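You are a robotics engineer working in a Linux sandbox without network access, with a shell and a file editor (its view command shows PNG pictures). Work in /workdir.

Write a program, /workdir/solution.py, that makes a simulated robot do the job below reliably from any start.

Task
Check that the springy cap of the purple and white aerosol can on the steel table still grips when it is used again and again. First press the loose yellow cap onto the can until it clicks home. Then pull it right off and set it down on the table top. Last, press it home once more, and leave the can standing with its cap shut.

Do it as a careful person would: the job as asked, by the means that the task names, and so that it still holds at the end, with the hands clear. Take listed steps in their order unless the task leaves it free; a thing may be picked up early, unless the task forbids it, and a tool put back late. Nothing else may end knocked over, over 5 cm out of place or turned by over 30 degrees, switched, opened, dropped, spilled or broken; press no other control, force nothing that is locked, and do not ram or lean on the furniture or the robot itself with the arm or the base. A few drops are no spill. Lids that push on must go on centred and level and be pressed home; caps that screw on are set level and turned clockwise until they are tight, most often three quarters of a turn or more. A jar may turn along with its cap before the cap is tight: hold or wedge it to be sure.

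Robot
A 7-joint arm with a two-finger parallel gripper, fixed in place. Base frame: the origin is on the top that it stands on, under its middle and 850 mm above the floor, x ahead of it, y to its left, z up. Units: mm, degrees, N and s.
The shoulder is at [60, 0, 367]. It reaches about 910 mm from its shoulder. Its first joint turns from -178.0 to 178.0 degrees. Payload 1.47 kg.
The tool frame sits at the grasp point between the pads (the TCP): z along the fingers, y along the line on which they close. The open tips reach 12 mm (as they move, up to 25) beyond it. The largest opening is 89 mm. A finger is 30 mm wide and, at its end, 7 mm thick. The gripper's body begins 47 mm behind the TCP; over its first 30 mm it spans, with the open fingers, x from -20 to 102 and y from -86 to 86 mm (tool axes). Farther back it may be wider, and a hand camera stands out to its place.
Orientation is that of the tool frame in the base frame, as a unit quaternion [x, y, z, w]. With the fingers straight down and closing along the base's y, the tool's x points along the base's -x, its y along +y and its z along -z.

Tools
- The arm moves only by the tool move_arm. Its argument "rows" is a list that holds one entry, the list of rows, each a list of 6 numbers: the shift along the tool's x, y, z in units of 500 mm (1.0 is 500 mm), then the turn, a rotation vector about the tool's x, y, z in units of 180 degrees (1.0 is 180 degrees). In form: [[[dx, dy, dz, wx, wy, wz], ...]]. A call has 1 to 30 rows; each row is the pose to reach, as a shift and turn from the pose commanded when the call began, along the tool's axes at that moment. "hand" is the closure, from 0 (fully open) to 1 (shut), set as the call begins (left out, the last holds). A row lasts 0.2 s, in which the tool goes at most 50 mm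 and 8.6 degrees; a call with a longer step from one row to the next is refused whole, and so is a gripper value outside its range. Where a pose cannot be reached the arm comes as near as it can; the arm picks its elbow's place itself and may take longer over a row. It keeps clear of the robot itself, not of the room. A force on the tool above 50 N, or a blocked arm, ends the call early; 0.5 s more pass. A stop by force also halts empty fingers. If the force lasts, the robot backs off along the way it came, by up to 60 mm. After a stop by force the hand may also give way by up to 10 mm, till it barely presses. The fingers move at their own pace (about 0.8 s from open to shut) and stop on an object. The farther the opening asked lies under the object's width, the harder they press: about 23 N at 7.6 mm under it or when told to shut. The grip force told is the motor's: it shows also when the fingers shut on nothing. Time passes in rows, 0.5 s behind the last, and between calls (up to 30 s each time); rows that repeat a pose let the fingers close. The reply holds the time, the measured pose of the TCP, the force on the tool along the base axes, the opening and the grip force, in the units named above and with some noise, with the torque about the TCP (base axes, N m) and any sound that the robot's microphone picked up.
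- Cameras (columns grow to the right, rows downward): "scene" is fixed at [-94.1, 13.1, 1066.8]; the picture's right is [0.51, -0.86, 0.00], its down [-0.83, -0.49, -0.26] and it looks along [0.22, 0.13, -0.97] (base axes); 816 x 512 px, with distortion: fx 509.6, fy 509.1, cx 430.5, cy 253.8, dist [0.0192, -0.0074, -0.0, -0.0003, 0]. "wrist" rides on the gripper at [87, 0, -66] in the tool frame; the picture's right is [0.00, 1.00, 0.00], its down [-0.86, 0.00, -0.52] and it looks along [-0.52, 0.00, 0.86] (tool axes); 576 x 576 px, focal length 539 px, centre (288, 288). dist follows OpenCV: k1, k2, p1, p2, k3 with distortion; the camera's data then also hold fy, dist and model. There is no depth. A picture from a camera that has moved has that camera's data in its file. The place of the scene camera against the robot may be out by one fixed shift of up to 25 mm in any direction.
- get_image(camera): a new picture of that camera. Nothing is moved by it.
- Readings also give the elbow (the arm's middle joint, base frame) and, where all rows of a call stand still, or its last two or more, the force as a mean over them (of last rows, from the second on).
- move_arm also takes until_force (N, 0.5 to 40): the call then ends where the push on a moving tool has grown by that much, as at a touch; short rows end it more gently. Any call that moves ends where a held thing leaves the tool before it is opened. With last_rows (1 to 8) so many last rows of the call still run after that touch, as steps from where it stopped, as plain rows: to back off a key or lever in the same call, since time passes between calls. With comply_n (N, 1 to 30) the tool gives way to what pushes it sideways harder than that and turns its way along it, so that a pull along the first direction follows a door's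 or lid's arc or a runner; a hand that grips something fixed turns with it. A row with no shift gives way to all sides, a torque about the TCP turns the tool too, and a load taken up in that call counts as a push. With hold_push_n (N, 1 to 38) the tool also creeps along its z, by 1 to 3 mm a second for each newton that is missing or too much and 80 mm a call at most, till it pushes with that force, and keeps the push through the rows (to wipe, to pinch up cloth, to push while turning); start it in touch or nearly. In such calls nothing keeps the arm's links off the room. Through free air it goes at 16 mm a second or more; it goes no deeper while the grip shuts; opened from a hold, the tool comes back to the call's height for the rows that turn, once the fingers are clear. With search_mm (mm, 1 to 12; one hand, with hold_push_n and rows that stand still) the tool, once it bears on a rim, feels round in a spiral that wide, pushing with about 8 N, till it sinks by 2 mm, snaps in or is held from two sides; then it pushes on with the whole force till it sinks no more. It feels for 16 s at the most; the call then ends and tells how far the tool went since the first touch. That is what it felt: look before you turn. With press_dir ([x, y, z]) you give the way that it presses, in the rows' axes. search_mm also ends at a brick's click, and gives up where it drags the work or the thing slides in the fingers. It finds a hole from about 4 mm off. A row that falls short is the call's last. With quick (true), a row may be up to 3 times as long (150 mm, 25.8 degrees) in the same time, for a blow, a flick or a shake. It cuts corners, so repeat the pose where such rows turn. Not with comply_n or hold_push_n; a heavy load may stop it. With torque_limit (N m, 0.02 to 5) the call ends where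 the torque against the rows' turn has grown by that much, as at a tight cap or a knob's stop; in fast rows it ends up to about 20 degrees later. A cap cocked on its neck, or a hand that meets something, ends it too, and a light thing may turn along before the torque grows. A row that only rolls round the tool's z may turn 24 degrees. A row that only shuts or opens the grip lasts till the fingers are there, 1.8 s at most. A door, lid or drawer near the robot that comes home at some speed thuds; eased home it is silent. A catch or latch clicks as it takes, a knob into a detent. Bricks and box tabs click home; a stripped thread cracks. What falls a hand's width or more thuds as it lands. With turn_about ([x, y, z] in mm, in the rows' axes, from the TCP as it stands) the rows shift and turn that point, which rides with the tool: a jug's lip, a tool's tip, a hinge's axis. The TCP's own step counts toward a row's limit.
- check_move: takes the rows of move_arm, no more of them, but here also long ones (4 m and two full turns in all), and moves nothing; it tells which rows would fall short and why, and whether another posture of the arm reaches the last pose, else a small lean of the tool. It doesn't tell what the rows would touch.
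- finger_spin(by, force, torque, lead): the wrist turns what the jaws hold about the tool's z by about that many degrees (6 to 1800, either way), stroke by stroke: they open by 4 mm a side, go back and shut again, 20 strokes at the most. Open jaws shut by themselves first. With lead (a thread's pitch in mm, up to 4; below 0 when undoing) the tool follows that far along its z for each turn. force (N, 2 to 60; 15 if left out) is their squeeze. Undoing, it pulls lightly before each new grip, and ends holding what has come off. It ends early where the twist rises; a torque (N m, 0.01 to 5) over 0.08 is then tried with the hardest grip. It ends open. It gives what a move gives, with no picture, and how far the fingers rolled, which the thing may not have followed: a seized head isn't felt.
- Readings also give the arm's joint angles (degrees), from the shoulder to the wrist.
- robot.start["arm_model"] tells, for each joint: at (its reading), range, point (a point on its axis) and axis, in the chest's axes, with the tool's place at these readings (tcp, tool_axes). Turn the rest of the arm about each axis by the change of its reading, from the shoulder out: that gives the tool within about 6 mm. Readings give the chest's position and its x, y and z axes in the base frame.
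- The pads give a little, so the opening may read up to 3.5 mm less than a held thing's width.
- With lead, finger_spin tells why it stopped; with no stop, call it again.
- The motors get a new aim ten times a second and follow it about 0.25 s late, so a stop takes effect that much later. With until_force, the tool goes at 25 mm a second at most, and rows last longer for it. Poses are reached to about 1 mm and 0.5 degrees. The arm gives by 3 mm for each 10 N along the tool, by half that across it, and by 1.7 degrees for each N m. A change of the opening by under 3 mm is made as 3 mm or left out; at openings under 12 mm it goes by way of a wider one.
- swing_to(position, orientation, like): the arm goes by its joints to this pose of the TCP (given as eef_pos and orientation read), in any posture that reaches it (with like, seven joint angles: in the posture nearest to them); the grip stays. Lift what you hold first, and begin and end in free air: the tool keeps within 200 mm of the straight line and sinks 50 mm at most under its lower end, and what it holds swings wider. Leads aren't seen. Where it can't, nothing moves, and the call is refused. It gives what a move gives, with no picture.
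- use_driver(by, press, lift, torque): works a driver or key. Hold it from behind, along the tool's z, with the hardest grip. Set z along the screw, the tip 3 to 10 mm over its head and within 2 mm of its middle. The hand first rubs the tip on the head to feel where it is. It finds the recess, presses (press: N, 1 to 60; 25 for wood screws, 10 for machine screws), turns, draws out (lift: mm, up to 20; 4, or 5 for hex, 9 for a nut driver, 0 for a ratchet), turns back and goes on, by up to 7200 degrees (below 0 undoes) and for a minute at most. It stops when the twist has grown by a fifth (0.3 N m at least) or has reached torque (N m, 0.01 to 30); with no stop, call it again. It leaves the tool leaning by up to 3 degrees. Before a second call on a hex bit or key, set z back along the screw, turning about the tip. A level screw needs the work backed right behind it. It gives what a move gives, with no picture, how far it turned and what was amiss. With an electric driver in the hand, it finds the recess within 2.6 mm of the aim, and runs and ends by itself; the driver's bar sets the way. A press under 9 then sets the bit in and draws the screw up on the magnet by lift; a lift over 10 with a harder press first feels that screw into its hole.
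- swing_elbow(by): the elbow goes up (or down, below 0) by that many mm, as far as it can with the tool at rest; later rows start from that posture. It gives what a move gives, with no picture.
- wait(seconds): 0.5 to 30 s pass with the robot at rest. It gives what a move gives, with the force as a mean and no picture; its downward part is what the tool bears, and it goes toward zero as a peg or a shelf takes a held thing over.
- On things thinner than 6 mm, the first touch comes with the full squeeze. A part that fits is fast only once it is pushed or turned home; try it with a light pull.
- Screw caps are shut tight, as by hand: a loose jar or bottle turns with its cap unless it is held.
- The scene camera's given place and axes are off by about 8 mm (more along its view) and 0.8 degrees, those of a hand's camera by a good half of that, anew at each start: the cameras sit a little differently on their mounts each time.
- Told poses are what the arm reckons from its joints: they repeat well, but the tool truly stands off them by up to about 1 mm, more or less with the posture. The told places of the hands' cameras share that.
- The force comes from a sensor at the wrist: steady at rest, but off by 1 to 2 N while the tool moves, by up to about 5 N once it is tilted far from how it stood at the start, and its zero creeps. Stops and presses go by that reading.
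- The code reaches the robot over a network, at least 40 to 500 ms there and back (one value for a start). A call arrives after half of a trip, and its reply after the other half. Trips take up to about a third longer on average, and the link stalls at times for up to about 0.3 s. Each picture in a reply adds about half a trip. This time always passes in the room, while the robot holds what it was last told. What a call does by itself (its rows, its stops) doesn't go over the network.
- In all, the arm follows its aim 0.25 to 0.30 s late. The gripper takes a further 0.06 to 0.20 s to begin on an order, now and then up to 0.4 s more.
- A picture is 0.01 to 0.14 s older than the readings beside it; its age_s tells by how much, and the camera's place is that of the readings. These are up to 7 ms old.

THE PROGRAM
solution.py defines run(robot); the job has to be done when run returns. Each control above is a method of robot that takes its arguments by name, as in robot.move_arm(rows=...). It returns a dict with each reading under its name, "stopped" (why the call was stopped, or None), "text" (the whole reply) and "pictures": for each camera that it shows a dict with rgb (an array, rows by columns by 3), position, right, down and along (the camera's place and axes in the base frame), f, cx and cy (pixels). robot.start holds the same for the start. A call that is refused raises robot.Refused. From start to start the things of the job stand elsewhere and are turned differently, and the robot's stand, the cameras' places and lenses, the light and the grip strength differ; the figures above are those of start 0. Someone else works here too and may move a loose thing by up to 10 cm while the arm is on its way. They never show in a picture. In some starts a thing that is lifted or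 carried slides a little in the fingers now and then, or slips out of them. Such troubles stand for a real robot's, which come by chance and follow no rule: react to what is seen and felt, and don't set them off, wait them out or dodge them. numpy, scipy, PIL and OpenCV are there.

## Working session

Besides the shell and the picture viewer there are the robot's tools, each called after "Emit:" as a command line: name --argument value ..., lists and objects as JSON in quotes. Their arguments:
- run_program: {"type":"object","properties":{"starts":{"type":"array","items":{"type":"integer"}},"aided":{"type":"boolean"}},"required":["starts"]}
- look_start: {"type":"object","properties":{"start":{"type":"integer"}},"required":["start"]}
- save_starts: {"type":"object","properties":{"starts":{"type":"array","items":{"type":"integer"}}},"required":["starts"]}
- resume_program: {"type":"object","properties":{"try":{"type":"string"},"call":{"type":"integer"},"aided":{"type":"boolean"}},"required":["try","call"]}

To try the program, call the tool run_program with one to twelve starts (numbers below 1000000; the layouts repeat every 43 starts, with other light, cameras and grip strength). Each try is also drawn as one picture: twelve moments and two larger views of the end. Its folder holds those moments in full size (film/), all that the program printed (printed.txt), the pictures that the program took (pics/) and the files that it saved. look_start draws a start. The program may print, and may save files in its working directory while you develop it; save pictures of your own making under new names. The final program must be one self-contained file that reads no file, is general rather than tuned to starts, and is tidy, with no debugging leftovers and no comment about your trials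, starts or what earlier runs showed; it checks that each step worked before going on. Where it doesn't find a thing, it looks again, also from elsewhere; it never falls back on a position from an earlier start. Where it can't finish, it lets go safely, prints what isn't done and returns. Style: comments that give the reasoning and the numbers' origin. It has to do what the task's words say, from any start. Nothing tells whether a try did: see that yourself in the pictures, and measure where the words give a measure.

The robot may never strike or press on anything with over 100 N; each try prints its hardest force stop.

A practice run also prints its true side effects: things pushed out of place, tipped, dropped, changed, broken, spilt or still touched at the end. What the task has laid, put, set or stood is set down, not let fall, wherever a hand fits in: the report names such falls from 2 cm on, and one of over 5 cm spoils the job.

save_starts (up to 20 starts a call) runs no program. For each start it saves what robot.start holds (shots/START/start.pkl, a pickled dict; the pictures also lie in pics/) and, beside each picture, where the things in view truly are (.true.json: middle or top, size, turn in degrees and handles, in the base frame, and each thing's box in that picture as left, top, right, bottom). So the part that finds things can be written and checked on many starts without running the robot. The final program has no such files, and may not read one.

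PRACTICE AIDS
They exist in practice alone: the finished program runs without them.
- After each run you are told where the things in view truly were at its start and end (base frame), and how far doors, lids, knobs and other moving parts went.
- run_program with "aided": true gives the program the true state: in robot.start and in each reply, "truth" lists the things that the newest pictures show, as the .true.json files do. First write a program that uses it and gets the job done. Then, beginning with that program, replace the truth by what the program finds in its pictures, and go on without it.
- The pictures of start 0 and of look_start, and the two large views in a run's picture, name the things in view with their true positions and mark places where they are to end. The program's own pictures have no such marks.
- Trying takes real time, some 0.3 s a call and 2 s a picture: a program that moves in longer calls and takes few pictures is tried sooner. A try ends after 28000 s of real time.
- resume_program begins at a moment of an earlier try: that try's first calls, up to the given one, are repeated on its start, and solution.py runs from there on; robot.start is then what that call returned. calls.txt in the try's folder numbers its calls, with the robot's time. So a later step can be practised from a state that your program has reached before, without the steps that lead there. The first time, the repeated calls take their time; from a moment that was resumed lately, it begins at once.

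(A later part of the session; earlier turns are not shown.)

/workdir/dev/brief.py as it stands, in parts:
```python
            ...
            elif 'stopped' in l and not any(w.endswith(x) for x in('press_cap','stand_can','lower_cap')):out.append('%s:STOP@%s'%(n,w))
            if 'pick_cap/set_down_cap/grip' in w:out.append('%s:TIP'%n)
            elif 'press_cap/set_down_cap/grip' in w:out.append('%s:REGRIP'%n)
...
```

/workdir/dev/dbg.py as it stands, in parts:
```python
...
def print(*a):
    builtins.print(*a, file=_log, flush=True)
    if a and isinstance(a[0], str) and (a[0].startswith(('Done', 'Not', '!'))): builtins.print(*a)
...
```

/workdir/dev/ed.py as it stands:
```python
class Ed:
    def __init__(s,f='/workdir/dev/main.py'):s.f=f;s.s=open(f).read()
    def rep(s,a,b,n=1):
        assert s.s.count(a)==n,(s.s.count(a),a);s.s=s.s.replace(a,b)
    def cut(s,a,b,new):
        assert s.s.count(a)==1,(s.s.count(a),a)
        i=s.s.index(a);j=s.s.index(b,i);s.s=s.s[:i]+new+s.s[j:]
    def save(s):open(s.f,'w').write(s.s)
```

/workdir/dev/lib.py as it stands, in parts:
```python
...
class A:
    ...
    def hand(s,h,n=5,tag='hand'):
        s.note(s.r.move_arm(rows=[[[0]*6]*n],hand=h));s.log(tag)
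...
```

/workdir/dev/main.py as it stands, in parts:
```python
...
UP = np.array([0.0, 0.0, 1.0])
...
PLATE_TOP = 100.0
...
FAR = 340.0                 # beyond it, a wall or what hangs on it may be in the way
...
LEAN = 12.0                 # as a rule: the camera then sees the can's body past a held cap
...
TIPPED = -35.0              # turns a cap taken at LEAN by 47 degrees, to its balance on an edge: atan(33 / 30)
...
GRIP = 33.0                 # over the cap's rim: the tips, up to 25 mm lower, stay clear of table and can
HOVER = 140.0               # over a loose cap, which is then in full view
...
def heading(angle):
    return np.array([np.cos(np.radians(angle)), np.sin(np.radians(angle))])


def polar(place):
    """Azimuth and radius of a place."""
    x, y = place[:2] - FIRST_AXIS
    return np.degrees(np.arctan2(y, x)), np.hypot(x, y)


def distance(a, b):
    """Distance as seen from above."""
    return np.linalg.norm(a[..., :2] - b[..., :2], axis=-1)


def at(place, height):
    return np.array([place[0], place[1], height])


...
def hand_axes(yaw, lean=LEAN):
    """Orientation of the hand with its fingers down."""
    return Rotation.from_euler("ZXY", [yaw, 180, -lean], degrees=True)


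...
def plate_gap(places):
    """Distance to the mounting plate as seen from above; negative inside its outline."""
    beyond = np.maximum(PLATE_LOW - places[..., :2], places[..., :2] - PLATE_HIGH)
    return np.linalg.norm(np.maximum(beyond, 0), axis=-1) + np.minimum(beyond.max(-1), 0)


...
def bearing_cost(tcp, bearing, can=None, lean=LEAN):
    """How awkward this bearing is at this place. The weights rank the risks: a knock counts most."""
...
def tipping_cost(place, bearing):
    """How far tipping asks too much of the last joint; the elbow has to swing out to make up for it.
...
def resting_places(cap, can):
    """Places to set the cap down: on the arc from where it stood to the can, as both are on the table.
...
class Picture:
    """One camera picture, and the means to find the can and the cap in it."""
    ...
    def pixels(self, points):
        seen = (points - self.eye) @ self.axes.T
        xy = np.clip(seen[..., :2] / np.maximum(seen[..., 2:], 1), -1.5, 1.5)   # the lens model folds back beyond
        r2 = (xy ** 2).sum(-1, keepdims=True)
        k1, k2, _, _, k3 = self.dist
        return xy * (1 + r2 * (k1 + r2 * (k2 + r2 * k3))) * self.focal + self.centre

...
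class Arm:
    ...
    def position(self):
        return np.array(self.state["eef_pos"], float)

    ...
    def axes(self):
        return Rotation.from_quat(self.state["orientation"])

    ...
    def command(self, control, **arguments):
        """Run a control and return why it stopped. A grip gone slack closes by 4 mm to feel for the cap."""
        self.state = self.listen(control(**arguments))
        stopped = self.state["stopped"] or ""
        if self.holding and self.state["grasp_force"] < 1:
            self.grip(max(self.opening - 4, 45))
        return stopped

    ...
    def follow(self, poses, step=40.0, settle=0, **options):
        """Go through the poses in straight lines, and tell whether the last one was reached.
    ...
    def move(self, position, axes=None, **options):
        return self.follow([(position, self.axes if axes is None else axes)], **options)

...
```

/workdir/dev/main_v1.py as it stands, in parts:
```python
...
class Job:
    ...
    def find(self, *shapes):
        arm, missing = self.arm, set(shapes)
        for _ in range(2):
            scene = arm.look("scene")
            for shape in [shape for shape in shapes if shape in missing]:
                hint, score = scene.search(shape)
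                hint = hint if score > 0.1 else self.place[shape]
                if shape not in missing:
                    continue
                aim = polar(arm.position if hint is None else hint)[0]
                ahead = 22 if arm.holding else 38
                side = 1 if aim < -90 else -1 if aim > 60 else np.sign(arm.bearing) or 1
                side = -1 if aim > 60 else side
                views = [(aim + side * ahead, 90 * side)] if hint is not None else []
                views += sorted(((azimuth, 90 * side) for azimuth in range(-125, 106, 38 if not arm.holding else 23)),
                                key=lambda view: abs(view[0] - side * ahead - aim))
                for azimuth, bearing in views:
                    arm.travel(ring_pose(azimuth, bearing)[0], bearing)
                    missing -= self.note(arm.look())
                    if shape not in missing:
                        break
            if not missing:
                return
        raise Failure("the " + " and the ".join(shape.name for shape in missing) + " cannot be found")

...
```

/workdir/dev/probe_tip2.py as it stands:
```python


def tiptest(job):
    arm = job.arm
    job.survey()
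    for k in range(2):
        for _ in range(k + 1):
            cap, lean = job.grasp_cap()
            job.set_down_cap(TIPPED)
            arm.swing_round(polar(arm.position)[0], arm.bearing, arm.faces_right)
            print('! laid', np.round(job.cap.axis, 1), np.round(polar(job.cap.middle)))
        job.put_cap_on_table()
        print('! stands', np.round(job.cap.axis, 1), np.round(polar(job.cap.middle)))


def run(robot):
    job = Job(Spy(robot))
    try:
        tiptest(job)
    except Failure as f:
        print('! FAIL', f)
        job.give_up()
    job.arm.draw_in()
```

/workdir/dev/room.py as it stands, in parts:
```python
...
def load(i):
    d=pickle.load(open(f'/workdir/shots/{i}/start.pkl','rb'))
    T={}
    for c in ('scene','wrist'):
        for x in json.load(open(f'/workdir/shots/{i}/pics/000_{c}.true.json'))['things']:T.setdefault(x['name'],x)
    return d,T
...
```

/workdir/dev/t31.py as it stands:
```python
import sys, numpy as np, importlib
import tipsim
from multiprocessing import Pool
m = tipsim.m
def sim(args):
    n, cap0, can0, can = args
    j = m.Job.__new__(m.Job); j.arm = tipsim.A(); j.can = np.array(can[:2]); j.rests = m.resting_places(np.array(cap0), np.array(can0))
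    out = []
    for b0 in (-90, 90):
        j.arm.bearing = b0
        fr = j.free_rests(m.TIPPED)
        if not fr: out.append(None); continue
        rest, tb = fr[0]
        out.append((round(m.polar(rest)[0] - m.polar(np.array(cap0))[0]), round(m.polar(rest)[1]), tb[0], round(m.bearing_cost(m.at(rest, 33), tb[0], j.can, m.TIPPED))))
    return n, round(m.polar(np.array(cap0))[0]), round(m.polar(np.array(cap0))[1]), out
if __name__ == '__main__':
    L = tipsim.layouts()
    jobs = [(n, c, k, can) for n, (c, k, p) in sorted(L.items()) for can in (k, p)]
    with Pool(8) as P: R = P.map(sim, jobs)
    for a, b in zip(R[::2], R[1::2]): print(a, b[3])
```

View /workdir/runs/108_start0/film.png

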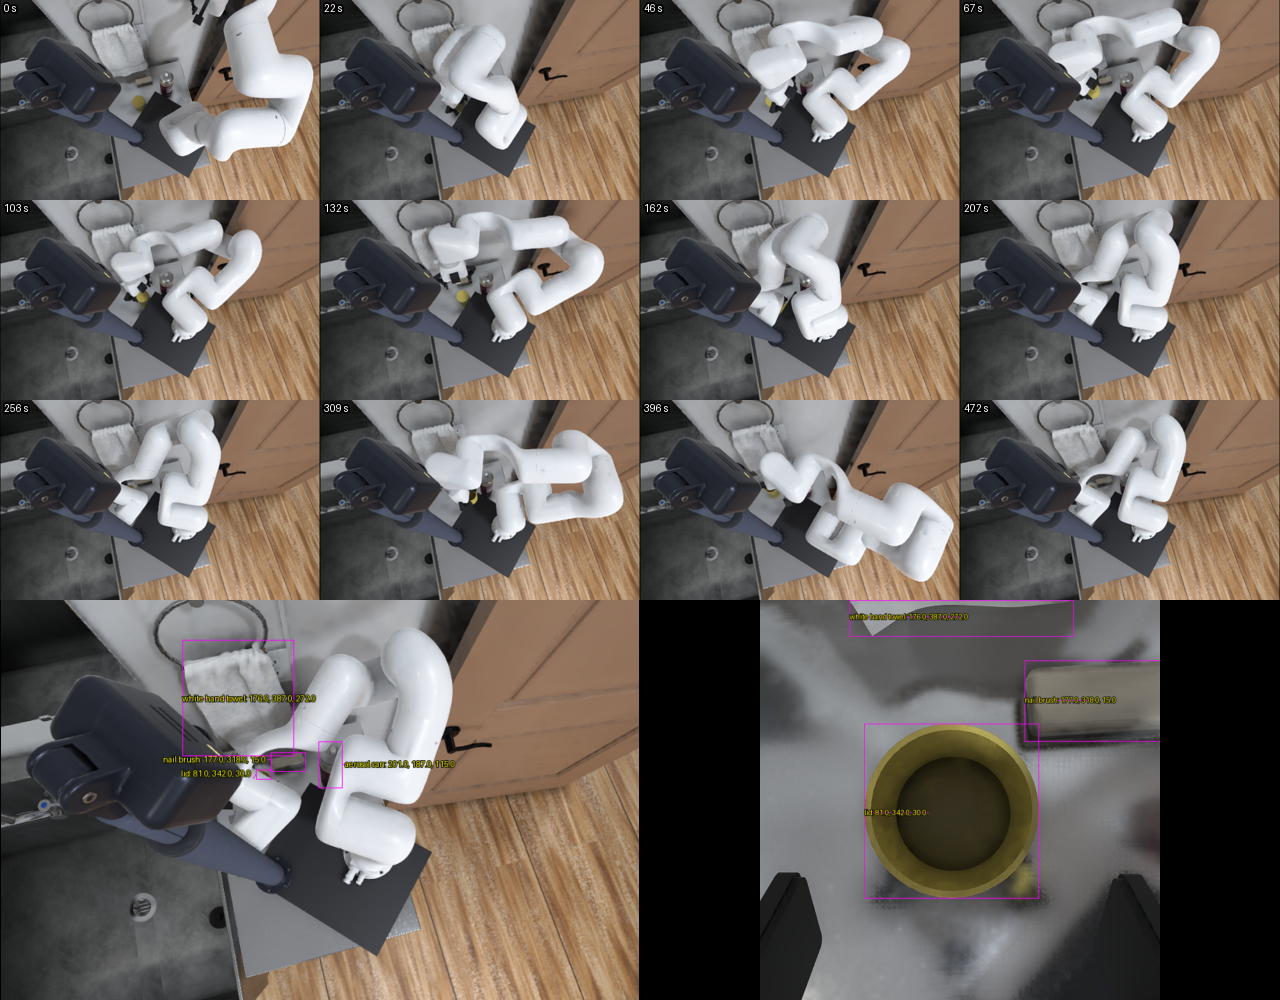

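```bash
cd /workdir; grep -v "^ " runs/108_start0/log.txt | sed 's/tiptest\///;s/put_cap_on_table\///; s/F \[[^]]*\]//; s/out of reach, approached as far as the arm can//; s/pick_cap\///' | sed -n 4,135p | cut -c1-235
```

```text
4 survey/find/note PIC wrist [('aer', [201.0, 187.0, 115.0], 0), ('lid', [56.0, 269.0, 30.0], 0)]
5 t7 grasp_cap/go_over/swing_to [ 57.7 179.7 319.8]  w 88.7 g 0.1 [ 88 -51   2 156   1  87  -1] E [-92 194 593]  
7 t9 grasp_cap/go_over [ 56.5 266.  269.9]  w 88.7 g 0.1 [ 86 -27   4 150   2  68  -2] E [-96  84 652]  
8 t15 grasp_cap [ 57.2 265.6 140.2]  w 88.7 g 0.0 [ 86  -7   4 159   1  40  -1] E [101  15 664]  
9 grasp_cap/note PIC wrist [('aer', [201.0, 187.0, 115.0], 0), ('lid', [56.0, 269.0, 30.0], 0)]
10 t19 grasp_cap/take_cap [ 55.8 266.7  94.9]  w 88.7 g 0.2 [ 86   3   5 160  -1  29   1] E [ 90  68 657]  
11 t22 grasp_cap/take_cap [ 55.5 266.6  33.6]  w 88.7 g 0.0 [ 86  19   3 157  -5  16   3] E [ 88 145 627]  
12 t24 grasp_cap/take_cap/grip [ 55.5 266.7  33.9]  w 61.7 g 5.4 [ 86  19   3 157  -5  16   3] E [ 88 144 627]  
13 t26 grasp_cap/take_cap [ 55.6 267.1  77. ]  w 61.1 g 5.3 [ 84   8   6 159  -2  26   1] E [ 88  92 650]  
15 t29 set_down_cap/lower_cap/carry_low [ 55.8 317.2  77. ]  w 61.1 g 5.1 [ 85  13   3 152  20  26  28] E [ 86 115 641]  
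16 t32 set_down_cap/lower_cap [ 57.8 316.   77.5]  w 61.1 g 5.4 [  2  53  72 147 -65  49  89] E [ 14 248 531] stopped in row 2: the arm was blocked (forearm on something outs ['the forearm leant on something, up to 30 N']
17 t34 set_down_cap [ 41.  301.6  65.5]  w 61.1 g 5.7 [  4  53  69 149 -69  47  93] E [ 16 251 528]  
18 t36 set_down_cap/grip [ 40.5 302.2  65.5]  w 88.7 g 0.0 [  4  53  69 150 -70  47  93] E [ 15 251 528]  
19 t38 set_down_cap [ 40.1 301.1 139.6]  w 88.7 g 0.1 [ -9  51  89 152 -56  56  88] E [  4 235 550]  
20 set_down_cap/note PIC wrist [('aer', [201.0, 187.0, 115.0], 0), ('lid', [42.0, 303.0, 30.0], 0)]
21 t41 draw_in [ 47.2 193.9 320.2]  w 88.7 g 0.1 [-35  75 138 155 -29  94  88] E [-28 275 481]  
23 t43 tiptest [ 47.2 194.1 320.1]  w 88.7 g 0.0 [-35  75 137 155 -28  94  88] E [-28 275 482]  
! laid [ 0. -0.  1.] [ 94. 301.]
25 t46 grasp_cap/go_over [ 48.7 179.2 320. ]  w 88.7 g 0.0 [-18  80 136 152 -34 107  51] E [-11 284 458]  ['the forearm leant on something, up to 7 N']
27 t48 grasp_cap/go_over [ 41.3 299.9 269.8]  w 88.7 g 0.1 [ -2  67 113 140 -49  95  48] E [  8 266 502]  ['the forearm leant on something, up to 12 N']
28 t54 grasp_cap [ 40.7 299.5 139.4]  w 88.7 g 0.0 [  1  68  91 146 -67  80  50] E [ 12 276 477]  
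29 grasp_cap/note PIC wrist [('aer', [201.0, 187.0, 115.0], 0), ('lid', [42.0, 303.0, 30.0], 0)]
30 t58 grasp_cap/take_cap [ 41.8 300.   95.2]  w 88.7 g 0.0 [  4  69  82 146 -74  76  51] E [ 15 281 464]  
31 t61 grasp_cap/take_cap [ 42.  299.3  33.2]  w 88.7 g 0.2 [  9  73  70 144 -84  71  53] E [ 19 289 438]  
32 t63 grasp_cap/take_cap/grip [ 42.  299.3  33.6]  w 61.1 g 5.5 [  9  72  70 144 -84  71  53] E [ 19 289 438]  
33 t65 grasp_cap/take_cap [ 41.8 299.   77.4]  w 61.1 g 5.2 [  5  70  79 146 -77  74  52] E [ 16 284 457]  
35 t67 set_down_cap/lower_cap/go_over [ 55.2 266.9 270. ]  w 61.1 g 5.7 [-11  70 118 145 -47  96  48] E [ -1 270 492]  
36 set_down_cap/lower_cap PIC wrist [('aer', [201.0, 187.0, 115.0], 0), ('lid', [55.0, 271.0, 267.0], 0)]
37 t80 set_down_cap/lower_cap [ 47.1 259.5 134.8]  w 61.1 g 5.8 [ -8  69  93 154 -68  79  51] E [  3 277 475] stopped in row 7: the arm was blocked (forearm on something outs ['the forearm leant on something, up to 99 N']
39 t81 set_down_cap/lower_cap/go_over [ 45.3 259.1 138.2]  w 61.1 g 5.1 [ -8  69  93 154 -67  79  51] E [  3 277 475] stopped in row 2: the arm was blocked (forearm on something outs ['the forearm leant on something, up to 57 N']
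40 t82 set_down_cap/lower_cap/go_over/draw_in [ 44.1 258.  144.9]  w 61.1 g 5.3 [ -9  69  95 155 -66  80  51] E [  2 277 476] stopped in row 2: the arm was blocked; the commanded pose is now ['the forearm leant on something, up to 52 N
42 t86 set_down_cap/lower_cap/go_over [ 81.4 178.5 320. ]  w 61.1 g 5.4 [-28  80 136 152 -34 108  52] E [-20 284 457]  
44 t88 set_down_cap/lower_cap/go_over [ 91.1 264.5 270. ]  w 61.1 g 5.2 [-18  70 118 145 -47  96  49] E [ -8 272 489]  
45 set_down_cap/lower_cap PIC wrist [('aer', [201.0, 187.0, 115.0], 0), ('lid', [91.0, 268.0, 267.0], 0)]
46 t96 set_down_cap/lower_cap [ 90.9 264.1  70.1]  w 61.1 g 5.5 [-11  72  78 152 -82  76  54] E [  0 287 446]  ['the forearm leant on something, up to 25 N']
47 t99 set_down_cap/lower_cap [ 91.4 263.6  33.2]  w 61.1 g 5.3 [ -8  74  70 150 -88  73  55] E [  2 291 430] stopped in row 10: the force on the tool changed by as much as w 
48 t101 set_down_cap/grip [ 91.5 263.6  33.3]  w 88.7 g 0.1 [ -8  74  70 150 -88  73  55] E [  2 291 431]  
49 t103 set_down_cap [ 91.8 263.  140.1]  w 88.7 g 0.1 [-16  70  94 153 -68  81  51] E [ -6 279 469]  
50 set_down_cap/note PIC wrist [('aer', [201.0, 187.0, 115.0], 0), ('lid', [91.0, 267.0, 30.0], 0)]
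! stands [-0. -0.  1.] [ 83. 266.]
52 t106 grasp_cap/go_over [ 91.2 264.6 270.1]  w 88.7 g 0.1 [-18  70 118 146 -47  96  49] E [ -8 272 489]  
53 t112 grasp_cap [ 90.9 264.9 139.7]  w 88.7 g 0.1 [-16  70  94 153 -68  81  51] E [ -5 279 471]  
54 grasp_cap/note PIC wrist [('aer', [201.0, 187.0, 115.0], 0), ('lid', [91.0, 267.0, 30.0], 0)]
55 t115 grasp_cap/take_cap [ 90.8 264.2  95.2]  w 88.7 g 0.1 [-12  70  84 153 -76  77  52] E [ -2 282 461]  
56 t117 grasp_cap/take_cap [ 92.7 262.2  71.6]  w 88.7 g 0.0 [-10  70  78 152 -80  75  53] E [  0 284 455] stopped in row 2: the arm was blocked (forearm on something outs ['the forearm leant on something, up to 44 N']
57 grasp_cap/find PIC scene [('aer', [201.0, 187.0, 115.0], 0), ('lid', [91.0, 267.0, 30.0], 0)]
58 t120 grasp_cap/find/draw_in [ 82.3 179.3 319.9]  w 88.7 g 0.2 [-29  78 136 152 -34 106  50] E [-22 281 463]  ['the forearm leant on something, up to 43 N']
60 t124 grasp_cap/find [194.5 167.2 319.4]  w 88.7 g 0.1 [-81  78 138 157 -31  88 123] E [-74 280 468]  
61 grasp_cap/find/note PIC wrist [('aer', [201.0, 187.0, 115.0], 0), ('lid', [91.0, 267.0, 30.0], 0)]
63 t130 grasp_cap/go_over [ 85.1 184.4 320.4]  w 88.7 g 0.1 [-41  76 137 154 -30  99  75] E [-34 277 476]  
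65 t132 grasp_cap/go_over [ 94.6 263.5 270.6]  w 88.7 g 0.0 [-31  64 120 149 -40  85  73] E [-21 255 521]  
66 t137 grasp_cap [ 94.7 263.6 139.5]  w 88.7 g 0.0 [-25  58  93 156 -60  64  75] E [-13 252 526]  
67 grasp_cap/note PIC wrist [('aer', [201.0, 187.0, 115.0], 0), ('lid', [91.0, 267.0, 30.0], 0)]
68 t141 grasp_cap/take_cap [ 90.5 264.2  95.5]  w 88.7 g 0.1 [-12  33  79 158 -49  38  65] E [  5 176 607]  
69 t145 grasp_cap/take_cap [ 90.1 264.3  33.2]  w 88.7 g 0.1 [ 13  36  50 154 -62  28  74] E [ 24 204 583]  
70 t147 grasp_cap/take_cap/grip [ 90.1 264.4  33.5]  w 60.8 g 5.3 [ 13  36  50 154 -61  28  74] E [ 24 204 584]  
71 t149 grasp_cap/take_cap [ 90.4 263.3  77.3]  w 60.8 g 4.9 [ -2  29  68 158 -47  33  64] E [ 15 168 613]  
73 t153 set_down_cap/lower_cap/carry_low [ 55.1 317.6  77.5]  w 60.8 g 4.8 [ 14  33  62 150 -45  32  76] E [ 28 187 599]  
74 t155 set_down_cap/lower_cap [ 56.2 317.3  88.3]  w 60.8 g 4.7 [  49   14   52  160 -103   41  156] E [ 71 110 644]  
75 t158 set_down_cap/lower_cap [ 56.6 315.9  44.8]  w 60.8 g 4.8 [  53   29   46  156 -113   51  162] E [ 66 177 606] stopped in row 11: the force on the tool changed by as much as w 
76 t159 set_down_cap [ 56.5 316.1  44.9]  w 60.8 g 5.1 [  53   29   46  156 -113   51  162] E [ 66 177 606]  [": row 2 (row 2: the arm would meet the robot's body; short by 6."]
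77 t160 set_down_cap/grip [ 56.1 316.9  45. ]  w 88.3 g 0.0 [  53   29   46  156 -113   51  162] E [ 66 177 606]  
78 t161 set_down_cap [ 56.  316.9  46.1]  w 88.3 g 0.0 [  53   28   46  156 -112   51  162] E [ 65 176 607]  [": row 1 (row 1: the arm would meet the robot's body; short by 13"]
79 set_down_cap/note PIC wrist [('aer', [201.0, 187.0, 115.0], 0), ('lid', [46.0, 309.0, 41.0], 70)]
80 set_down_cap/find PIC scene [('aer', [201.0, 187.0, 115.0], 0), ('lid', [46.0, 308.0, 41.0], 71)]
81 t166 set_down_cap/find/draw_in [ 57.6 191.9 320. ]  w 88.3 g 0.0 [-29  83 135 154 -34 100  94] E [-22 288 441]  
83 t171 set_down_cap/find [162.3 189.3 319.6]  w 88.3 g 0.1 [-62  85 135 156 -37  94 130] E [-55 291 430]  
84 set_down_cap/find/note PIC wrist [('aer', [201.0, 187.0, 115.0], 0), ('lid', [39.0, 305.0, 33.0], 90)]
86 t174 tiptest [162.4 189.3 320.8]  w 88.3 g 0.0 [-62  85 135 156 -37  94 130] E [-55 291 431]  
! laid [ 0.8  0.6 -0. ] [ 93. 304.]
88 t179 grasp_cap/go_over [ 49.2 189.4 319.5]  w 88.3 g 0.1 [-29  80 136 154 -32  99  86] E [-22 284 457]  
90 t181 grasp_cap/go_over [ 41.3 303.1 269.7]  w 88.3 g 0.0 [-13  64 114 143 -44  84  84] E [ -2 258 515]  
91 t187 grasp_cap [ 42.1 303.1 139.8]  w 88.3 g 0.0 [ -7  64  90 149 -63  68  86] E [  4 268 497]  
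92 grasp_cap/note PIC wrist [('aer', [201.0, 187.0, 115.0], 0), ('lid', [39.0, 305.0, 33.0], 90)]
93 t190 grasp_cap/take_cap [ 42.9 305.8  95. ]  w 88.3 g 0.1 [ -2  64  80 148 -70  62  88] E [  9 271 489]  
94 t194 grasp_cap/take_cap [ 43.2 306.3  38.9]  w 88.3 g 0.1 [  4  67  68 145 -80  58  91] E [ 14 282 463]  
95 t196 grasp_cap/take_cap/grip [ 43.  306.5  39.8]  w 61.1 g 5.1 [  4  67  68 145 -80  58  91] E [ 14 282 463]  
96 t197 grasp_cap/take_cap [ 42.8 306.4  83.5]  w 60.8 g 4.0 [ -1  64  77 148 -72  61  88] E [ 10 274 483]  ['the forearm leant on something, up to 10 N']
98 t200 set_down_cap/lower_cap/go_over [ 54.7 317.4 270.2]  w 60.8 g 4.4 [-14  62 113 141 -44  82  88] E [ -3 254 522]  
99 t207 set_down_cap/lower_cap [ 54.9 316.7  87.5]  w 60.8 g 4.6 [  22   37   76  161 -109   63  149] E [ 37 193 594]  
100 t210 set_down_cap/lower_cap [ 54.9 317.2  53.3]  w 60.8 g 3.9 [  31   43   64  159 -116   67  154] E [ 43 222 565] stopped in row 9: the force on the tool changed by as much as wa 
101 t211 set_down_cap [ 54.  316.6  53.2]  w 60.8 g 3.7 [  31   43   64  159 -116   67  154] E [ 43 223 565]  [": row 2 (row 2: the arm would meet the robot's body; short by 5."]
102 t213 set_down_cap/grip [ 54.  316.6  53.2]  w 88.7 g 0.2 [  31   43   64  159 -116   67  154] E [ 43 223 565]  
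103 t214 set_down_cap [ 54.1 316.6  53.2]  w 88.7 g 0.0 [  31   43   64  159 -116   67  154] E [ 43 223 565]  [": row 1 (row 1: the arm would meet the robot's body; short by 14"]
104 set_down_cap/note PIC wrist [('aer', [201.0, 187.0, 115.0], 0), ('lid', [31.0, 293.0, 30.0], 180)]
105 set_down_cap/find PIC scene [('aer', [201.0, 187.0, 115.0], 0), ('lid', [31.0, 293.0, 30.0], 180)]
106 t218 set_down_cap/find/draw_in [ 56.5 193.2 321.4]  w 88.7 g 0.1 [-27  84 134 153 -34 102  95] E [-20 290 435]  
108 t222 set_down_cap/find [189.9 171.1 319.6]  w 88.7 g 0.0 [-70  86 134 156 -38  95 132] E [-63 292 424]  
109 set_down_cap/find/note PIC wrist [('aer', [201.0, 187.0, 115.0], 0), ('lid', [31.0, 293.0, 30.0], 180)]
111 t226 tiptest [189.9 171.1 320.5]  w 88.7 g 0.2 [-70  86 134 156 -38  95 131] E [-63 293 422]  
! laid [-0. -0. -1.] [ 96. 294.]
113 t231 grasp_cap/go_over [ 49.3 179.7 319.6]  w 88.7 g 0.1 [-17  81 136 152 -35 108  56] E [ -9 286 449] stopped in row 19: the arm was blocked (forearm on something out ['the forearm leant on something, up to 64 N']
115 t234 grasp_cap/go_over [ 41.1 185.3 319.4]  w 88.7 g 0.1 [-26  78 136 154 -31 100  77] E [-19 281 466]  
117 t236 grasp_cap/go_over [ 30.5 292.1 270.7]  w 88.7 g 0.0 [-11  63 115 144 -43  85  74] E [  0 256 519]  
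118 t242 grasp_cap [ 30.6 292.5 139.7]  w 88.7 g 0.1 [ -5  61  90 150 -62  68  76] E [  7 262 508]  
119 grasp_cap/note PIC wrist [('aer', [201.0, 187.0, 115.0], 0), ('lid', [31.0, 293.0, 30.0], 180)]
120 t245 grasp_cap/take_cap [ 30.  290.1  95. ]  w 88.7 g 0.2 [  0  61  80 150 -69  62  78] E [ 12 265 501]  
121 t248 grasp_cap/take_cap [ 29.8 290.8  50.9]  w 88.7 g 0.0 [  6  63  70 148 -78  58  82] E [ 17 273 484]  
122 t250 grasp_cap/take_cap/grip [ 29.8 290.8  51.4]  w 60.8 g 6.0 [  6  63  70 148 -77  58  82] E [ 17 273 484]  
123 t252 grasp_cap/take_cap [ 29.9 289.9  95.3]  w 60.8 g 6.0 [  0  61  80 150 -69  62  79] E [ 11 265 502]  
125 t254 set_down_cap/lower_cap/carry_low [ 56.5 317.2  95.6]  w 60.8 g 5.7 [ -3  60  78 147 -68  58  91] E [  9 265 503]  
126 t256 set_down_cap/lower_cap [ 55.1 317.2  88. ]  w 60.8 g 5.7 [  20   41   77  161 -109   68  148] E [ 34 209 579]  
127 t259 set_down_cap/lower_cap [ 56.  317.4  57.4]  w 60.8 g 5.8 [  28   46   67  159 -116   70  152] E [ 40 229 557] stopped in row 8: the force on the tool changed by as much as wa 
128 t260 set_down_cap [ 54.  316.   56.5]  w 60.8 g 6.1 [  28   46   67  159 -116   70  152] E [ 40 230 556]  [": row 2 (row 2: the arm would meet the robot's body; short by 4."]
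129 t262 set_down_cap/grip [ 54.  316.   56.5]  w 88.3 g 0.1 [  28   46   67  159 -116   70  152] E [ 40 230 556]  
130 t262 set_down_cap [ 54.2 316.3  57.3]  w 88.3 g 0.1 [  28   46   67  159 -115   70  152] E [ 40 229 557]  [": row 1 (row 1: the arm would meet the robot's body; short by 13"]
131 set_down_cap/note PIC wrist [('aer', [201.0, 187.0, 115.0], 0), ('lid', [93.0, 346.0, 30.0], 180)]
132 t264 draw_in [ 54.4 315.2 193.4]  w 88.3 g 0.0 [-10  47 116 165 -87  73 128] E [  3 204 583]  [": row 4 (row 4: the arm would meet the robot's body; short by 14"]
134 t268 pick_cap [ 55.9 192.9 320.6]  w 88.3 g 0.0 [-28  83 135 154 -34 101  95] E [-21 289 439]  
136 t276 grasp_cap/go_over [ 77.8 224.4 320.4]  w 88.3 g 0.0 [-17  79 140 155 -48 107 -47] E [-10 281 463] stopped in row 24: the arm was blocked (forearm on something out ['the forearm leant on something, up to 112 N']
138 t279 grasp_cap/go_over [ 83.4 248.6 319.7]  w 88.3 g 0.2 [ -25   89  139  159  -54  100 -116] E [-18 294 409]  
140 t284 grasp_cap/go_over [ 82.  302.  269.5]  w 88.3 g 0.2 [ -21   84  123  158  -68   91 -114] E [-12 291 428]  ['the forearm leant on something, up to 17 N']
141 t290 grasp_cap [ 81.8 302.3 139.8]  w 88.3 g 0.1 [ -23   82   93  164  -96   78 -111] E [-13 294 411]  
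142 grasp_cap/note PIC wrist [('aer', [201.0, 187.0, 115.0], 0), ('lid', [93.0, 346.0, 30.0], 180)]
143 t293 grasp_cap/take_cap [ 87.9 319.   95.4]  w 88.3 g 0.1 [ -18   82   82  160 -107   75 -110] E [ -8 296 402]  
144 t296 grasp_cap/take_cap [ 94.7 345.1  51. ]  w 88.3 g 0.1 [ -12   84   73  153 -114   72 -109] E [ -2 297 383]  
145 t298 grasp_cap/take_cap/grip [ 94.7 345.2  51.5]  w 61.1 g 4.9 [ -11   84   73  153 -114   73 -109] E [ -1 297 384]  
146 t300 grasp_cap/take_cap [ 94.5 344.8  95.2]  w 60.8 g 5.0 [ -14   82   82  155 -105   75 -111] E [ -4 296 400]  
147 t301 grasp_cap [ 81.9 302.1 140. ]  w 60.8 g 5.0 [ -23   82   93  164  -96   78 -111] E [-13 294 413]  
148 t304 set_down_cap/lower_cap/go_over/draw_in [ 77.8 248.7 319.9]  w 60.8 g 5.6 [ -25   88  139  159  -54   98 -115] E [-18 294 419]  
150 t309 set_down_cap/lower_cap/go_over [ 62.6 185.4 320.1]  w 60.8 g 4.8 [-52  56 156 155 -21  91   0] E [-47 218 570]  
151 t312 set_down_cap/lower_cap/go_over [ 57.9 191.9 319.9]  w 60.8 g 5.1 [-71  56 158 157  -8  84  58] E [-66 216 572]  
153 t314 set_down_cap/lower_cap/go_over [ 55.1 316.9 270.4]  w 60.8 g 5.4 [-61  22 148 145  -3  63  50] E [-40  76 655]  
154 t322 set_down_cap/lower_cap [ 55.7 317.9  88. ]  w 60.8 g 4.5 [ -53  -10  155  158 -100   27  159] E [114 100 647]  
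155 t325 set_down_cap/lower_cap [ 56.2 317.6  59.4]  w 60.8 g 5.0 [ -50  -19  153  155 -107   24  171] E [121 142 629] stopped in row 8: the force on the tool changed by as much as wa 
156 t326 set_down_cap [ 54.1 316.6  57.3]  w 60.8 g 4.4 [ -49  -20  154  154 -107   24  171] E [121 144 627]  [": row 3 (row 3: the arm would meet the robot's body; short by 5."]
157 t328 set_down_cap/grip [ 54.1 316.6  57.3]  w 88.7 g 0.1 [ -49  -20  154  154 -107   24  171] E [121 144 627]  
158 t329 set_down_cap [ 54.1 316.6  57.3]  w 88.7 g 0.1 [ -49  -20  154  154 -107   24  171] E [121 144 627]  [": row 1 (row 1: the arm would meet the robot's body; short by 14"]
159 set_down_cap/note PIC wrist [('aer', [201.0, 187.0, 115.0], 0), ('lid', [97.0, 360.0, 30.0], 180)]
160 t331 draw_in [ 54.1 316.6  57.3]  w 88.7 g 0.1 [ -49  -20  154  154 -107   24  171] E [121 144 627]  [": row 1 (row 1: the arm would meet the robot's body; short by 38"]
161 t331 grasp_cap/go_over/draw_in [ 54.1 316.6  57.3]  w 88.7 g 0.0 [ -50  -20  154  154 -107   24  171] E [121 144 627]  [": row 1 (row 1: the arm would meet the robot's body; short by 38"]
162 grasp_cap/go_over REFUSED swing_to it found no way there; nothing moved [-102.  -55.   -0.  131.    0.  116.    0.]
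```

```bash
cd /workdir/dev; python3 - <<'E'
import cv2, json, numpy as np
im=cv2.imread('../runs/108_start0/pics/'+sorted(__import__('os').listdir('../runs/108_start0/pics'))[0].replace('.json','.png'))
import glob
f=sorted(glob.glob('../runs/108_start0/pics/*scene*.png'))[0];print(f)
d=json.load(open(f.replace('.png','.json')));print(d)
im=cv2.imread(f)
import main as m
d['rgb']=im[...,::-1]
p=m.Picture(d)
for x in range(-150,51,50):
    for y in range(0,251,50):
        u=p.pixels(np.array([x,y,100.]));cv2.circle(im,tuple(int(a) for a in u),2,(0,255,0),-1)
        if x==-150 or y==0: cv2.putText(im,'%d,%d'%(x,y),tuple(int(a) for a in u),0,0.3,(0,255,255))
cv2.imwrite('v0.png',cv2.resize(im[200:512,150:600],None,fx=2.5,fy=2.5))
E
```

```text
../runs/108_start0/pics/000_scene.png
{'position': [-94.1, 13.1, 1066.8], 'right': [0.5103, -0.86, 0.0], 'down': [-0.831, -0.4931, -0.2573], 'along': [0.2213, 0.1313, -0.9663], 'f': 509.6, 'cx': 430.5, 'cy': 253.8, 'fy': 509.1, 'dist': [0.0192, -0.0074, -0.0, -0.0003, 0], 'model': 'radial', 'age_s': 0.11}
```

View /workdir/dev/v0.png

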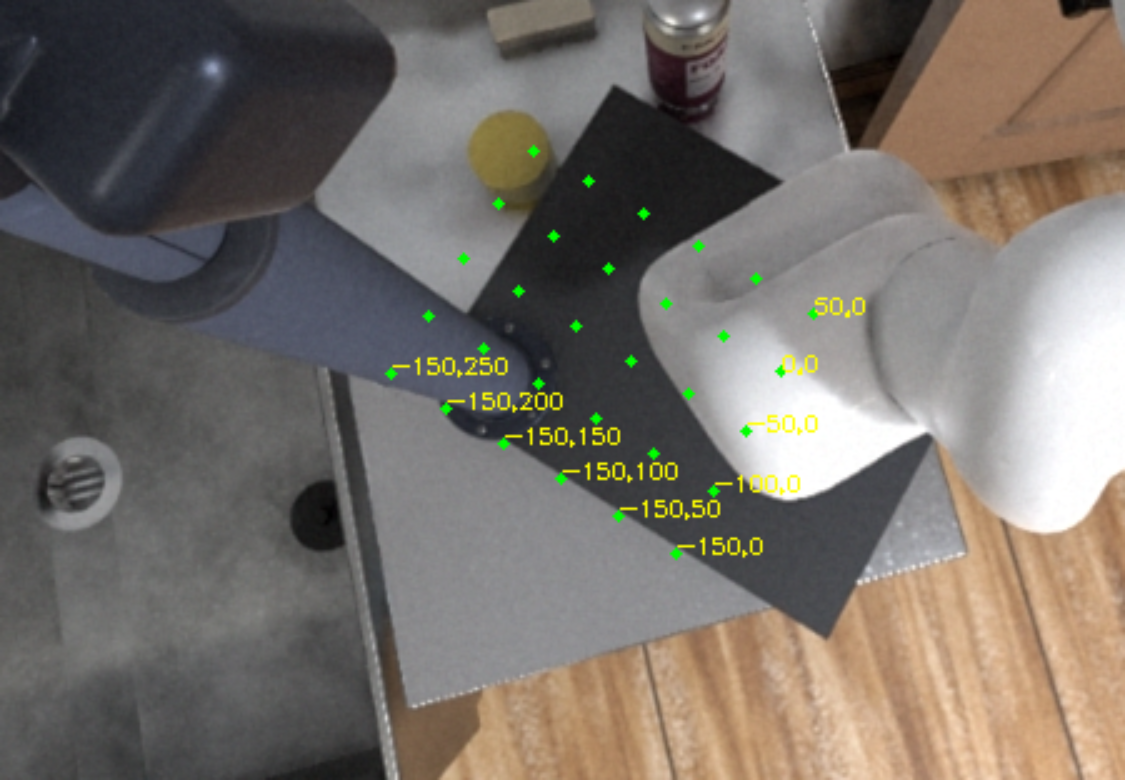

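```bash
cd /workdir/dev; cp main.py main_v10a.py; python3 - <<'E'
from ed import Ed
e=Ed()
e.rep('''PLATE_TOP = 100.0
''','''PLATE_TOP = 100.0
MAST = np.array([-112.0, 175.0])        # the scene camera's post, which stands on the plate
''')
e.rep('''TIPPED = -35.0              # turns a cap taken at LEAN by 47 degrees, to its balance on an edge: atan(33 / 30)
''','''TIPPED = -35.0              # turns a cap taken at LEAN by 47 degrees, to its balance on an edge: atan(33 / 30)
ROLL = 22.0                 # mm that the hand then goes on, half the way from that edge to the cap's middle
''')
e.rep('''    gap = np.maximum(plate_gap(hand), hand[:, 2] - PLATE_TOP).min()
''','''    # Mast and wrist are 30 and 45 mm in radius, and the forearm needs another 45.
    gap = min(np.maximum(plate_gap(hand), hand[:, 2] - PLATE_TOP).min(), distance(wrist, MAST) - 120)
''')
e.cut('''def tipping_cost(place, bearing):''','''def resting_places(''','''def set_down_cost(place, bearing, can, lean):
    """How awkward it is to arrive at the usual lean and to set the cap down at this one."""
    tcp, (azimuth, radius) = at(place, GRIP), polar(place)
    cost = bearing_cost(tcp, bearing, can)
    if lean == TIPPED:
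        tcp -= at(ROLL * heading(azimuth + bearing), 0)
        # By the arm's model, tipping takes the last joint just to its limit at a radius of 240 mm with
        # a bearing of 92, and at 280 mm with 60. Short of that line the elbow has to swing far out.
        cost += 4 * max(0, 360 - radius - 1.3 * abs(bearing))
    return cost + (bearing_cost(tcp, azimuth + bearing - polar(tcp)[0], can, lean) if lean != LEAN else 0)


''')
e.rep('''                return (sum(bearing_cost(at(place, GRIP), bearing, self.can, each) for each in {lean, LEAN})
                        + tipping_cost(place, bearing) * (lean == TIPPED)
                        + 0.1 * abs(bearing - self.arm.bearing) + 2 * distance(place, places[0]))
''','''                return (set_down_cost(place, bearing, self.can, lean)
                        + 0.1 * abs(bearing - self.arm.bearing) + 2 * distance(place, places[0]))
''')
e.rep('''        """Whether the elbow, as a rule 550 to 660 mm up, has swung out and down to where walls may be."""
        return self.state["elbow"][2] < 500
''','''        """Whether the elbow has swung out toward the walls. Over a hand at the table it is 600 mm up."""
        return self.state["elbow"][2] < 550
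''')
e.rep('''    def draw_in(self):''','''    def raise_elbow(self):
        if self.sprawls:
            with suppress(self.robot.Refused):
                self.command(self.robot.swing_elbow, by=120)

    def draw_in(self):''')
e.rep('''            # out of that posture, but rows work in it.
''','''            # out of that posture, but rows work in it.
            self.raise_elbow()
''')
e.rep('''        entry = arm.position, arm.axes
        if arm.holding and arm.move(tcp + 35 * UP, hand_axes(arm.yaw, lean), step=25, until_force=10):
            if lean == TIPPED and arm.sprawls:
                arm.move(*entry, step=25)
                return False
            arm.move(at(tcp, 20), step=5, until_force=4)
        return arm.holding and arm.position[2] < tcp[2] + 25
''','''        entry = arm.position, hand_axes(arm.yaw)
        there = arm.holding and arm.move(tcp + 35 * UP, hand_axes(arm.yaw, lean), step=25, until_force=10)
        if there and not (lean == TIPPED and arm.sprawls):
            arm.move(at(tcp, 20), step=5, until_force=4)
            if arm.position[2] < tcp[2] + 25:
                return arm.holding
        if arm.holding and lean == TIPPED:
            arm.move(*entry, step=25)
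        return False
''')
e.rep('''at(22 * heading(arm.yaw), sink)''','''at(ROLL * heading(arm.yaw), sink)''')
e.rep('''        back = arm.position + 30 * UP + arm.axes.apply([0, 0, -15])
        arm.follow([(back, arm.axes), (at(arm.position, max(HOVER, back[2])), hand_axes(arm.yaw))], step=20)
''','''        if placed and lean == TIPPED:
            # The twist of the arm is undone while the hand is low: rising would turn it into a flip of the shoulder.
            arm.move(at(arm.position + at(ROLL / 2 * heading(arm.yaw), 0), 85), hand_axes(arm.yaw), step=20)
            arm.raise_elbow()
        back = arm.position + 30 * UP + arm.axes.apply([0, 0, -15])
        arm.follow([(back, arm.axes), (at(arm.position, max(HOVER, back[2])), hand_axes(arm.yaw))], step=20)
''')
e.save()
E
python3 t31.py main | grep -v "^(\(1\|4\|5\|13\|14\|16\|18\|22\|25\|29\|30\|36\),"
```

```text
(0, 91, 269, [(0, 317, -90, 151), (0, 317, 110, 167)]) [(0, 317, 95, 167), (0, 317, 95, 167)]
(2, 84, 306, [(0, 319, 95, 202), (0, 319, 95, 202)]) [(0, 319, 95, 223), (0, 319, 95, 223)]
(3, 76, 277, [(2, 324, -85, 135), (2, 324, 100, 180)]) [(2, 324, -85, 135), (2, 324, 100, 180)]
(6, 91, 269, [(0, 317, -90, 151), (0, 317, -90, 151)]) [(0, 317, -90, 151), (0, 317, -90, 151)]
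(7, 84, 306, [(0, 319, -90, 136), (0, 319, -90, 136)]) [(0, 319, -90, 136), (0, 319, -90, 136)]
(8, -82, 283, [(0, 283, -80, 142), (0, 283, -80, 142)]) [(0, 283, -70, 121), (0, 283, -70, 121)]
(9, 76, 277, [(2, 324, -85, 135), (2, 324, -85, 135)]) [(2, 324, -85, 135), (2, 324, 100, 180)]
(10, -82, 283, [(-20, 283, 60, 143), (-20, 283, 60, 143)]) [(-20, 283, 60, 45), (-20, 283, 60, 45)]
(11, 76, 277, [(19, 318, -105, 160), (19, 318, 115, 247)]) [(-2, 329, -85, 133), (-2, 329, -85, 133)]
(12, 30, 197, [(0, 240, -90, 30), (0, 240, -90, 30)]) [(0, 240, 90, 30), (0, 240, 90, 30)]
(15, -69, 247, [(20, 249, -85, 27), (20, 249, -85, 27)]) [(0, 250, 105, 189), (0, 250, 105, 189)]
(17, 76, 277, [(2, 324, -85, 135), (2, 324, -85, 135)]) [(2, 324, -85, 135), (2, 324, 100, 180)]
(19, 76, 277, [(2, 324, 115, 241), (2, 324, 115, 241)]) [(2, 324, -80, 144), (2, 324, 100, 180)]
(20, 76, 277, [(2, 324, -85, 135), (2, 324, 100, 180)]) [(2, 324, -85, 135), (2, 324, 100, 180)]
(21, -55, 241, [(20, 241, -90, 31), (20, 241, -90, 31)]) [(0, 254, -75, 85), (20, 241, 105, 149)]
(23, -55, 241, [(0, 254, -80, 77), (0, 254, -80, 77)]) [(0, 254, -80, 77), (0, 254, -80, 77)]
(24, -55, 241, [(20, 241, -90, 31), (20, 241, -90, 31)]) [(0, 254, -80, 77), (0, 254, -80, 77)]
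(26, 66, 255, [(-6, 320, 50, 171), (-6, 320, 50, 171)]) [(19, 318, 120, 185), (19, 318, 120, 185)]
(27, 66, 255, [(-22, 271, 70, 40), (-22, 271, 70, 40)]) [(-6, 320, -55, 78), (-6, 320, -55, 78)]
(28, 84, 306, [(0, 319, -90, 136), (0, 319, -90, 136)]) [(0, 319, 125, 219), (0, 319, 125, 219)]
(31, 84, 306, [(0, 319, -90, 136), (0, 319, -90, 136)]) [(0, 319, -85, 143), (0, 319, -85, 143)]
(32, -31, 245, [(0, 245, -70, 39), (0, 245, 115, 131)]) [(0, 245, 105, 160), (0, 245, 105, 160)]
(33, 76, 277, [(2, 324, -85, 135), (2, 324, -85, 135)]) [(2, 324, -80, 144), (2, 324, 120, 240)]
(34, -31, 245, [(20, 245, -90, 34), (0, 245, 125, 112)]) [(0, 245, 110, 131), (0, 245, 110, 131)]
(35, -21, 261, [(0, 261, -80, 37), (0, 261, -80, 37)]) [(0, 261, -80, 37), (0, 261, -80, 37)]
(37, 13, 226, [(20, 240, -75, 13), (20, 240, -75, 13)]) [(0, 240, -90, 30), (0, 240, -90, 30)]
(38, -55, 241, [(0, 254, -80, 77), (0, 254, -80, 77)]) [(0, 254, -80, 77), (0, 254, -80, 77)]
(40, 30, 197, [(0, 240, -90, 30), (0, 240, -90, 30)]) [(-29, 240, 90, 30), (-29, 240, 90, 30)]
(41, -72, 294, [(0, 294, -60, 56), (0, 294, -60, 56)]) [(0, 294, -60, 56), (0, 294, -60, 56)]
(42, -28, 196, [(20, 240, -90, 30), (20, 240, -90, 30)]) [(20, 240, -90, 30), (20, 240, -90, 30)]
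```

```bash
cd /workdir/dev; python3 - <<'E'
from ed import Ed
e=Ed()
e.rep('''        cost += 4 * max(0, 360 - radius - 1.3 * abs(bearing))
''','''        cost += 4 * max(0, 360 - radius - 1.3 * abs(bearing))
        # The wrist leans 142 mm out, and no force sensor tells when it meets a wall.
        cost += 5 * max(0, polar(tcp[:2] - 142 * heading(azimuth + bearing))[1] - FAR)
''')
e.save()
E
python3 t31.py main | grep -v "^(\(1\|4\|5\|13\|14\|16\|18\|22\|25\|29\|30\|36\|12\|40\|42\|37\|35\),"
```

```text
multiprocessing.pool.RemoteTraceback: 
"""
Traceback (most recent call last):
  File "/workdir/dev/t31.py", line 14, in sim
    out.append((round(m.polar(rest)[0] - m.polar(np.array(cap0))[0]), round(m.polar(rest)[1]), tb[0], round(m.bearing_cost(m.at(rest, 33), tb[0], j.can, m.TIPPED))))
                                                                                                      ~~~~~^^^^^^^^^^^^^^^^^^^^^^^^^^^^^^^^^^^^^^^^^^^^^^^^^^^^^^^^
OverflowError: cannot convert float infinity to integer
"""

The above exception was the direct cause of the following exception:

Traceback (most recent call last):
  File "/workdir/dev/t31.py", line 19, in <module>
    with Pool(8) as P: R = P.map(sim, jobs)
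                           ~~~~~^^^^^^^^^^^
OverflowError: cannot convert float infinity to integer
```

```bash
cd /workdir/dev; python3 - <<'E'
from ed import Ed
e=Ed()
e.cut('''    tcp, (azimuth, radius) = at(place, GRIP), polar(place)''','''def resting_places(''','''    tcp, (azimuth, radius) = at(place, GRIP), polar(place)
    cost = bearing_cost(tcp, bearing, can)
    if lean != TIPPED:
        return cost + (lean != LEAN and bearing_cost(tcp, bearing, can, lean))
    way = at(heading(azimuth + bearing), 0)
    cost += max(bearing_cost(each, azimuth + bearing - polar(each)[0], can, lean) for each in (tcp, tcp - ROLL * way))
    # By the arm's model, tipping takes the last joint just to its limit at a radius of 240 mm with a
    # bearing of 92, and at 280 mm with 60. Short of that line the elbow has to swing far out.
    cost += 4 * max(0, 360 - radius - 1.3 * abs(bearing))
    # The wrist leans out by 142 mm, and no sensor tells when it meets a wall.
    return cost + 5 * max(0, polar(tcp - (142 + ROLL) * way)[1] - FAR)


''')
e.save()
E
python3 t31.py main | grep -v "^(\(1\|4\|5\|13\|14\|16\|18\|22\|25\|29\|30\|36\|12\|40\|42\|37\|35\),"
```

```text
(0, 91, 269, [(0, 317, -85, 209), (0, 317, -85, 209)]) [(-7, 319, -80, 166), (-7, 319, -80, 166)]
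(2, 84, 306, [(-5, 322, -80, 145), (-5, 322, -80, 145)]) [(0, 319, -80, 166), (0, 319, -80, 166)]
(3, 76, 277, [(2, 324, -80, 144), (2, 324, -80, 144)]) [(2, 324, -80, 144), (2, 324, -80, 144)]
(6, 91, 269, [(-7, 319, -85, 143), (-7, 319, -85, 143)]) [(0, 317, -90, 151), (0, 317, -90, 151)]
(7, 84, 306, [(0, 319, -85, 143), (0, 319, -85, 143)]) [(0, 319, -85, 143), (0, 319, -85, 143)]
(8, -82, 283, [(20, 283, -70, 53), (20, 283, -60, 45)]) [(0, 283, -80, 62), (0, 283, -80, 62)]
(9, 76, 277, [(2, 324, -80, 144), (-13, 326, -50, 84)]) [(2, 324, -80, 144), (-13, 326, -50, 108)]
(10, -82, 283, [(-20, 283, 80, 59), (-20, 283, 80, 59)]) [(-20, 283, 60, 45), (-20, 283, 70, 53)]
(11, 76, 277, [(19, 318, -90, 227), (19, 318, -90, 227)]) [(2, 324, -80, 144), (2, 324, -80, 144)]
(15, -69, 247, [(20, 249, -85, 27), (20, 249, -85, 27)]) [(0, 250, 110, 112), (0, 250, 110, 112)]
(17, 76, 277, [(2, 324, -80, 144), (2, 324, -80, 144)]) [(2, 324, -80, 144), (2, 324, -80, 144)]
(19, 76, 277, [(-5, 330, -40, 168), (-5, 330, -40, 168)]) [(2, 324, -80, 144), (2, 324, -80, 144)]
(20, 76, 277, [(2, 324, -80, 144), (2, 324, -80, 144)]) [(2, 324, -80, 144), (2, 324, -80, 144)]
(21, -55, 241, [(20, 241, -90, 31), (20, 241, -90, 31)]) [(20, 241, 110, 78), (20, 241, 110, 78)]
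(23, -55, 241, [(0, 254, -85, 49), (0, 254, -85, 49)]) [(0, 254, -85, 49), (0, 254, -85, 49)]
(24, -55, 241, [(20, 241, -90, 31), (20, 241, -90, 31)]) [(0, 254, -85, 49), (0, 254, 105, 103)]
(26, 66, 255, [(-6, 320, 50, 171), (-6, 320, 50, 171)]) [(19, 318, 100, 248), (19, 318, 100, 248)]
(27, 66, 255, [(-22, 271, 70, 40), (-22, 271, 70, 40)]) [(-6, 320, -55, 78), (-6, 320, -55, 78)]
(28, 84, 306, [(0, 319, -85, 143), (0, 319, -85, 143)]) [(0, 319, -25, 322), (-48, 306, 55, 64)]
(31, 84, 306, [(0, 319, -85, 143), (0, 319, -85, 143)]) [(0, 319, -85, 143), (0, 319, -85, 143)]
(32, -31, 245, [(0, 245, -75, 18), (0, 245, -75, 18)]) [(0, 245, 110, 81), (0, 245, 110, 81)]
(33, 76, 277, [(2, 324, -80, 144), (-10, 329, -45, 102)]) [(2, 324, -75, 162), (2, 324, -75, 162)]
(34, -31, 245, [(20, 245, -90, 34), (20, 245, -90, 34)]) [(0, 245, 110, 131), (0, 245, 110, 131)]
(38, -55, 241, [(0, 254, -85, 49), (0, 254, -85, 49)]) [(0, 254, -85, 49), (0, 254, -85, 49)]
(41, -72, 294, [(0, 294, -60, 56), (0, 294, -60, 56)]) [(0, 294, -70, 64), (0, 294, -60, 56)]
```

```bash
cd /workdir/dev; python3 - <<'E'
s=open('probe_tip2.py').read()
s=s.replace("for k in range(2):","for k in range(1):").replace("for _ in range(k + 1):","for _ in range(2):").replace("""np.round(polar(job.cap.middle)))
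        job.put""","""np.round(polar(job.cap.middle)))
            if job.cap.lying: break
        job.put""")
open('probe_tip3.py','w').write(s)
E
cat main.py dbg.py probe_tip3.py > ../solution.py; cp main.py main_v10b.py
```

```text
(no output)
```

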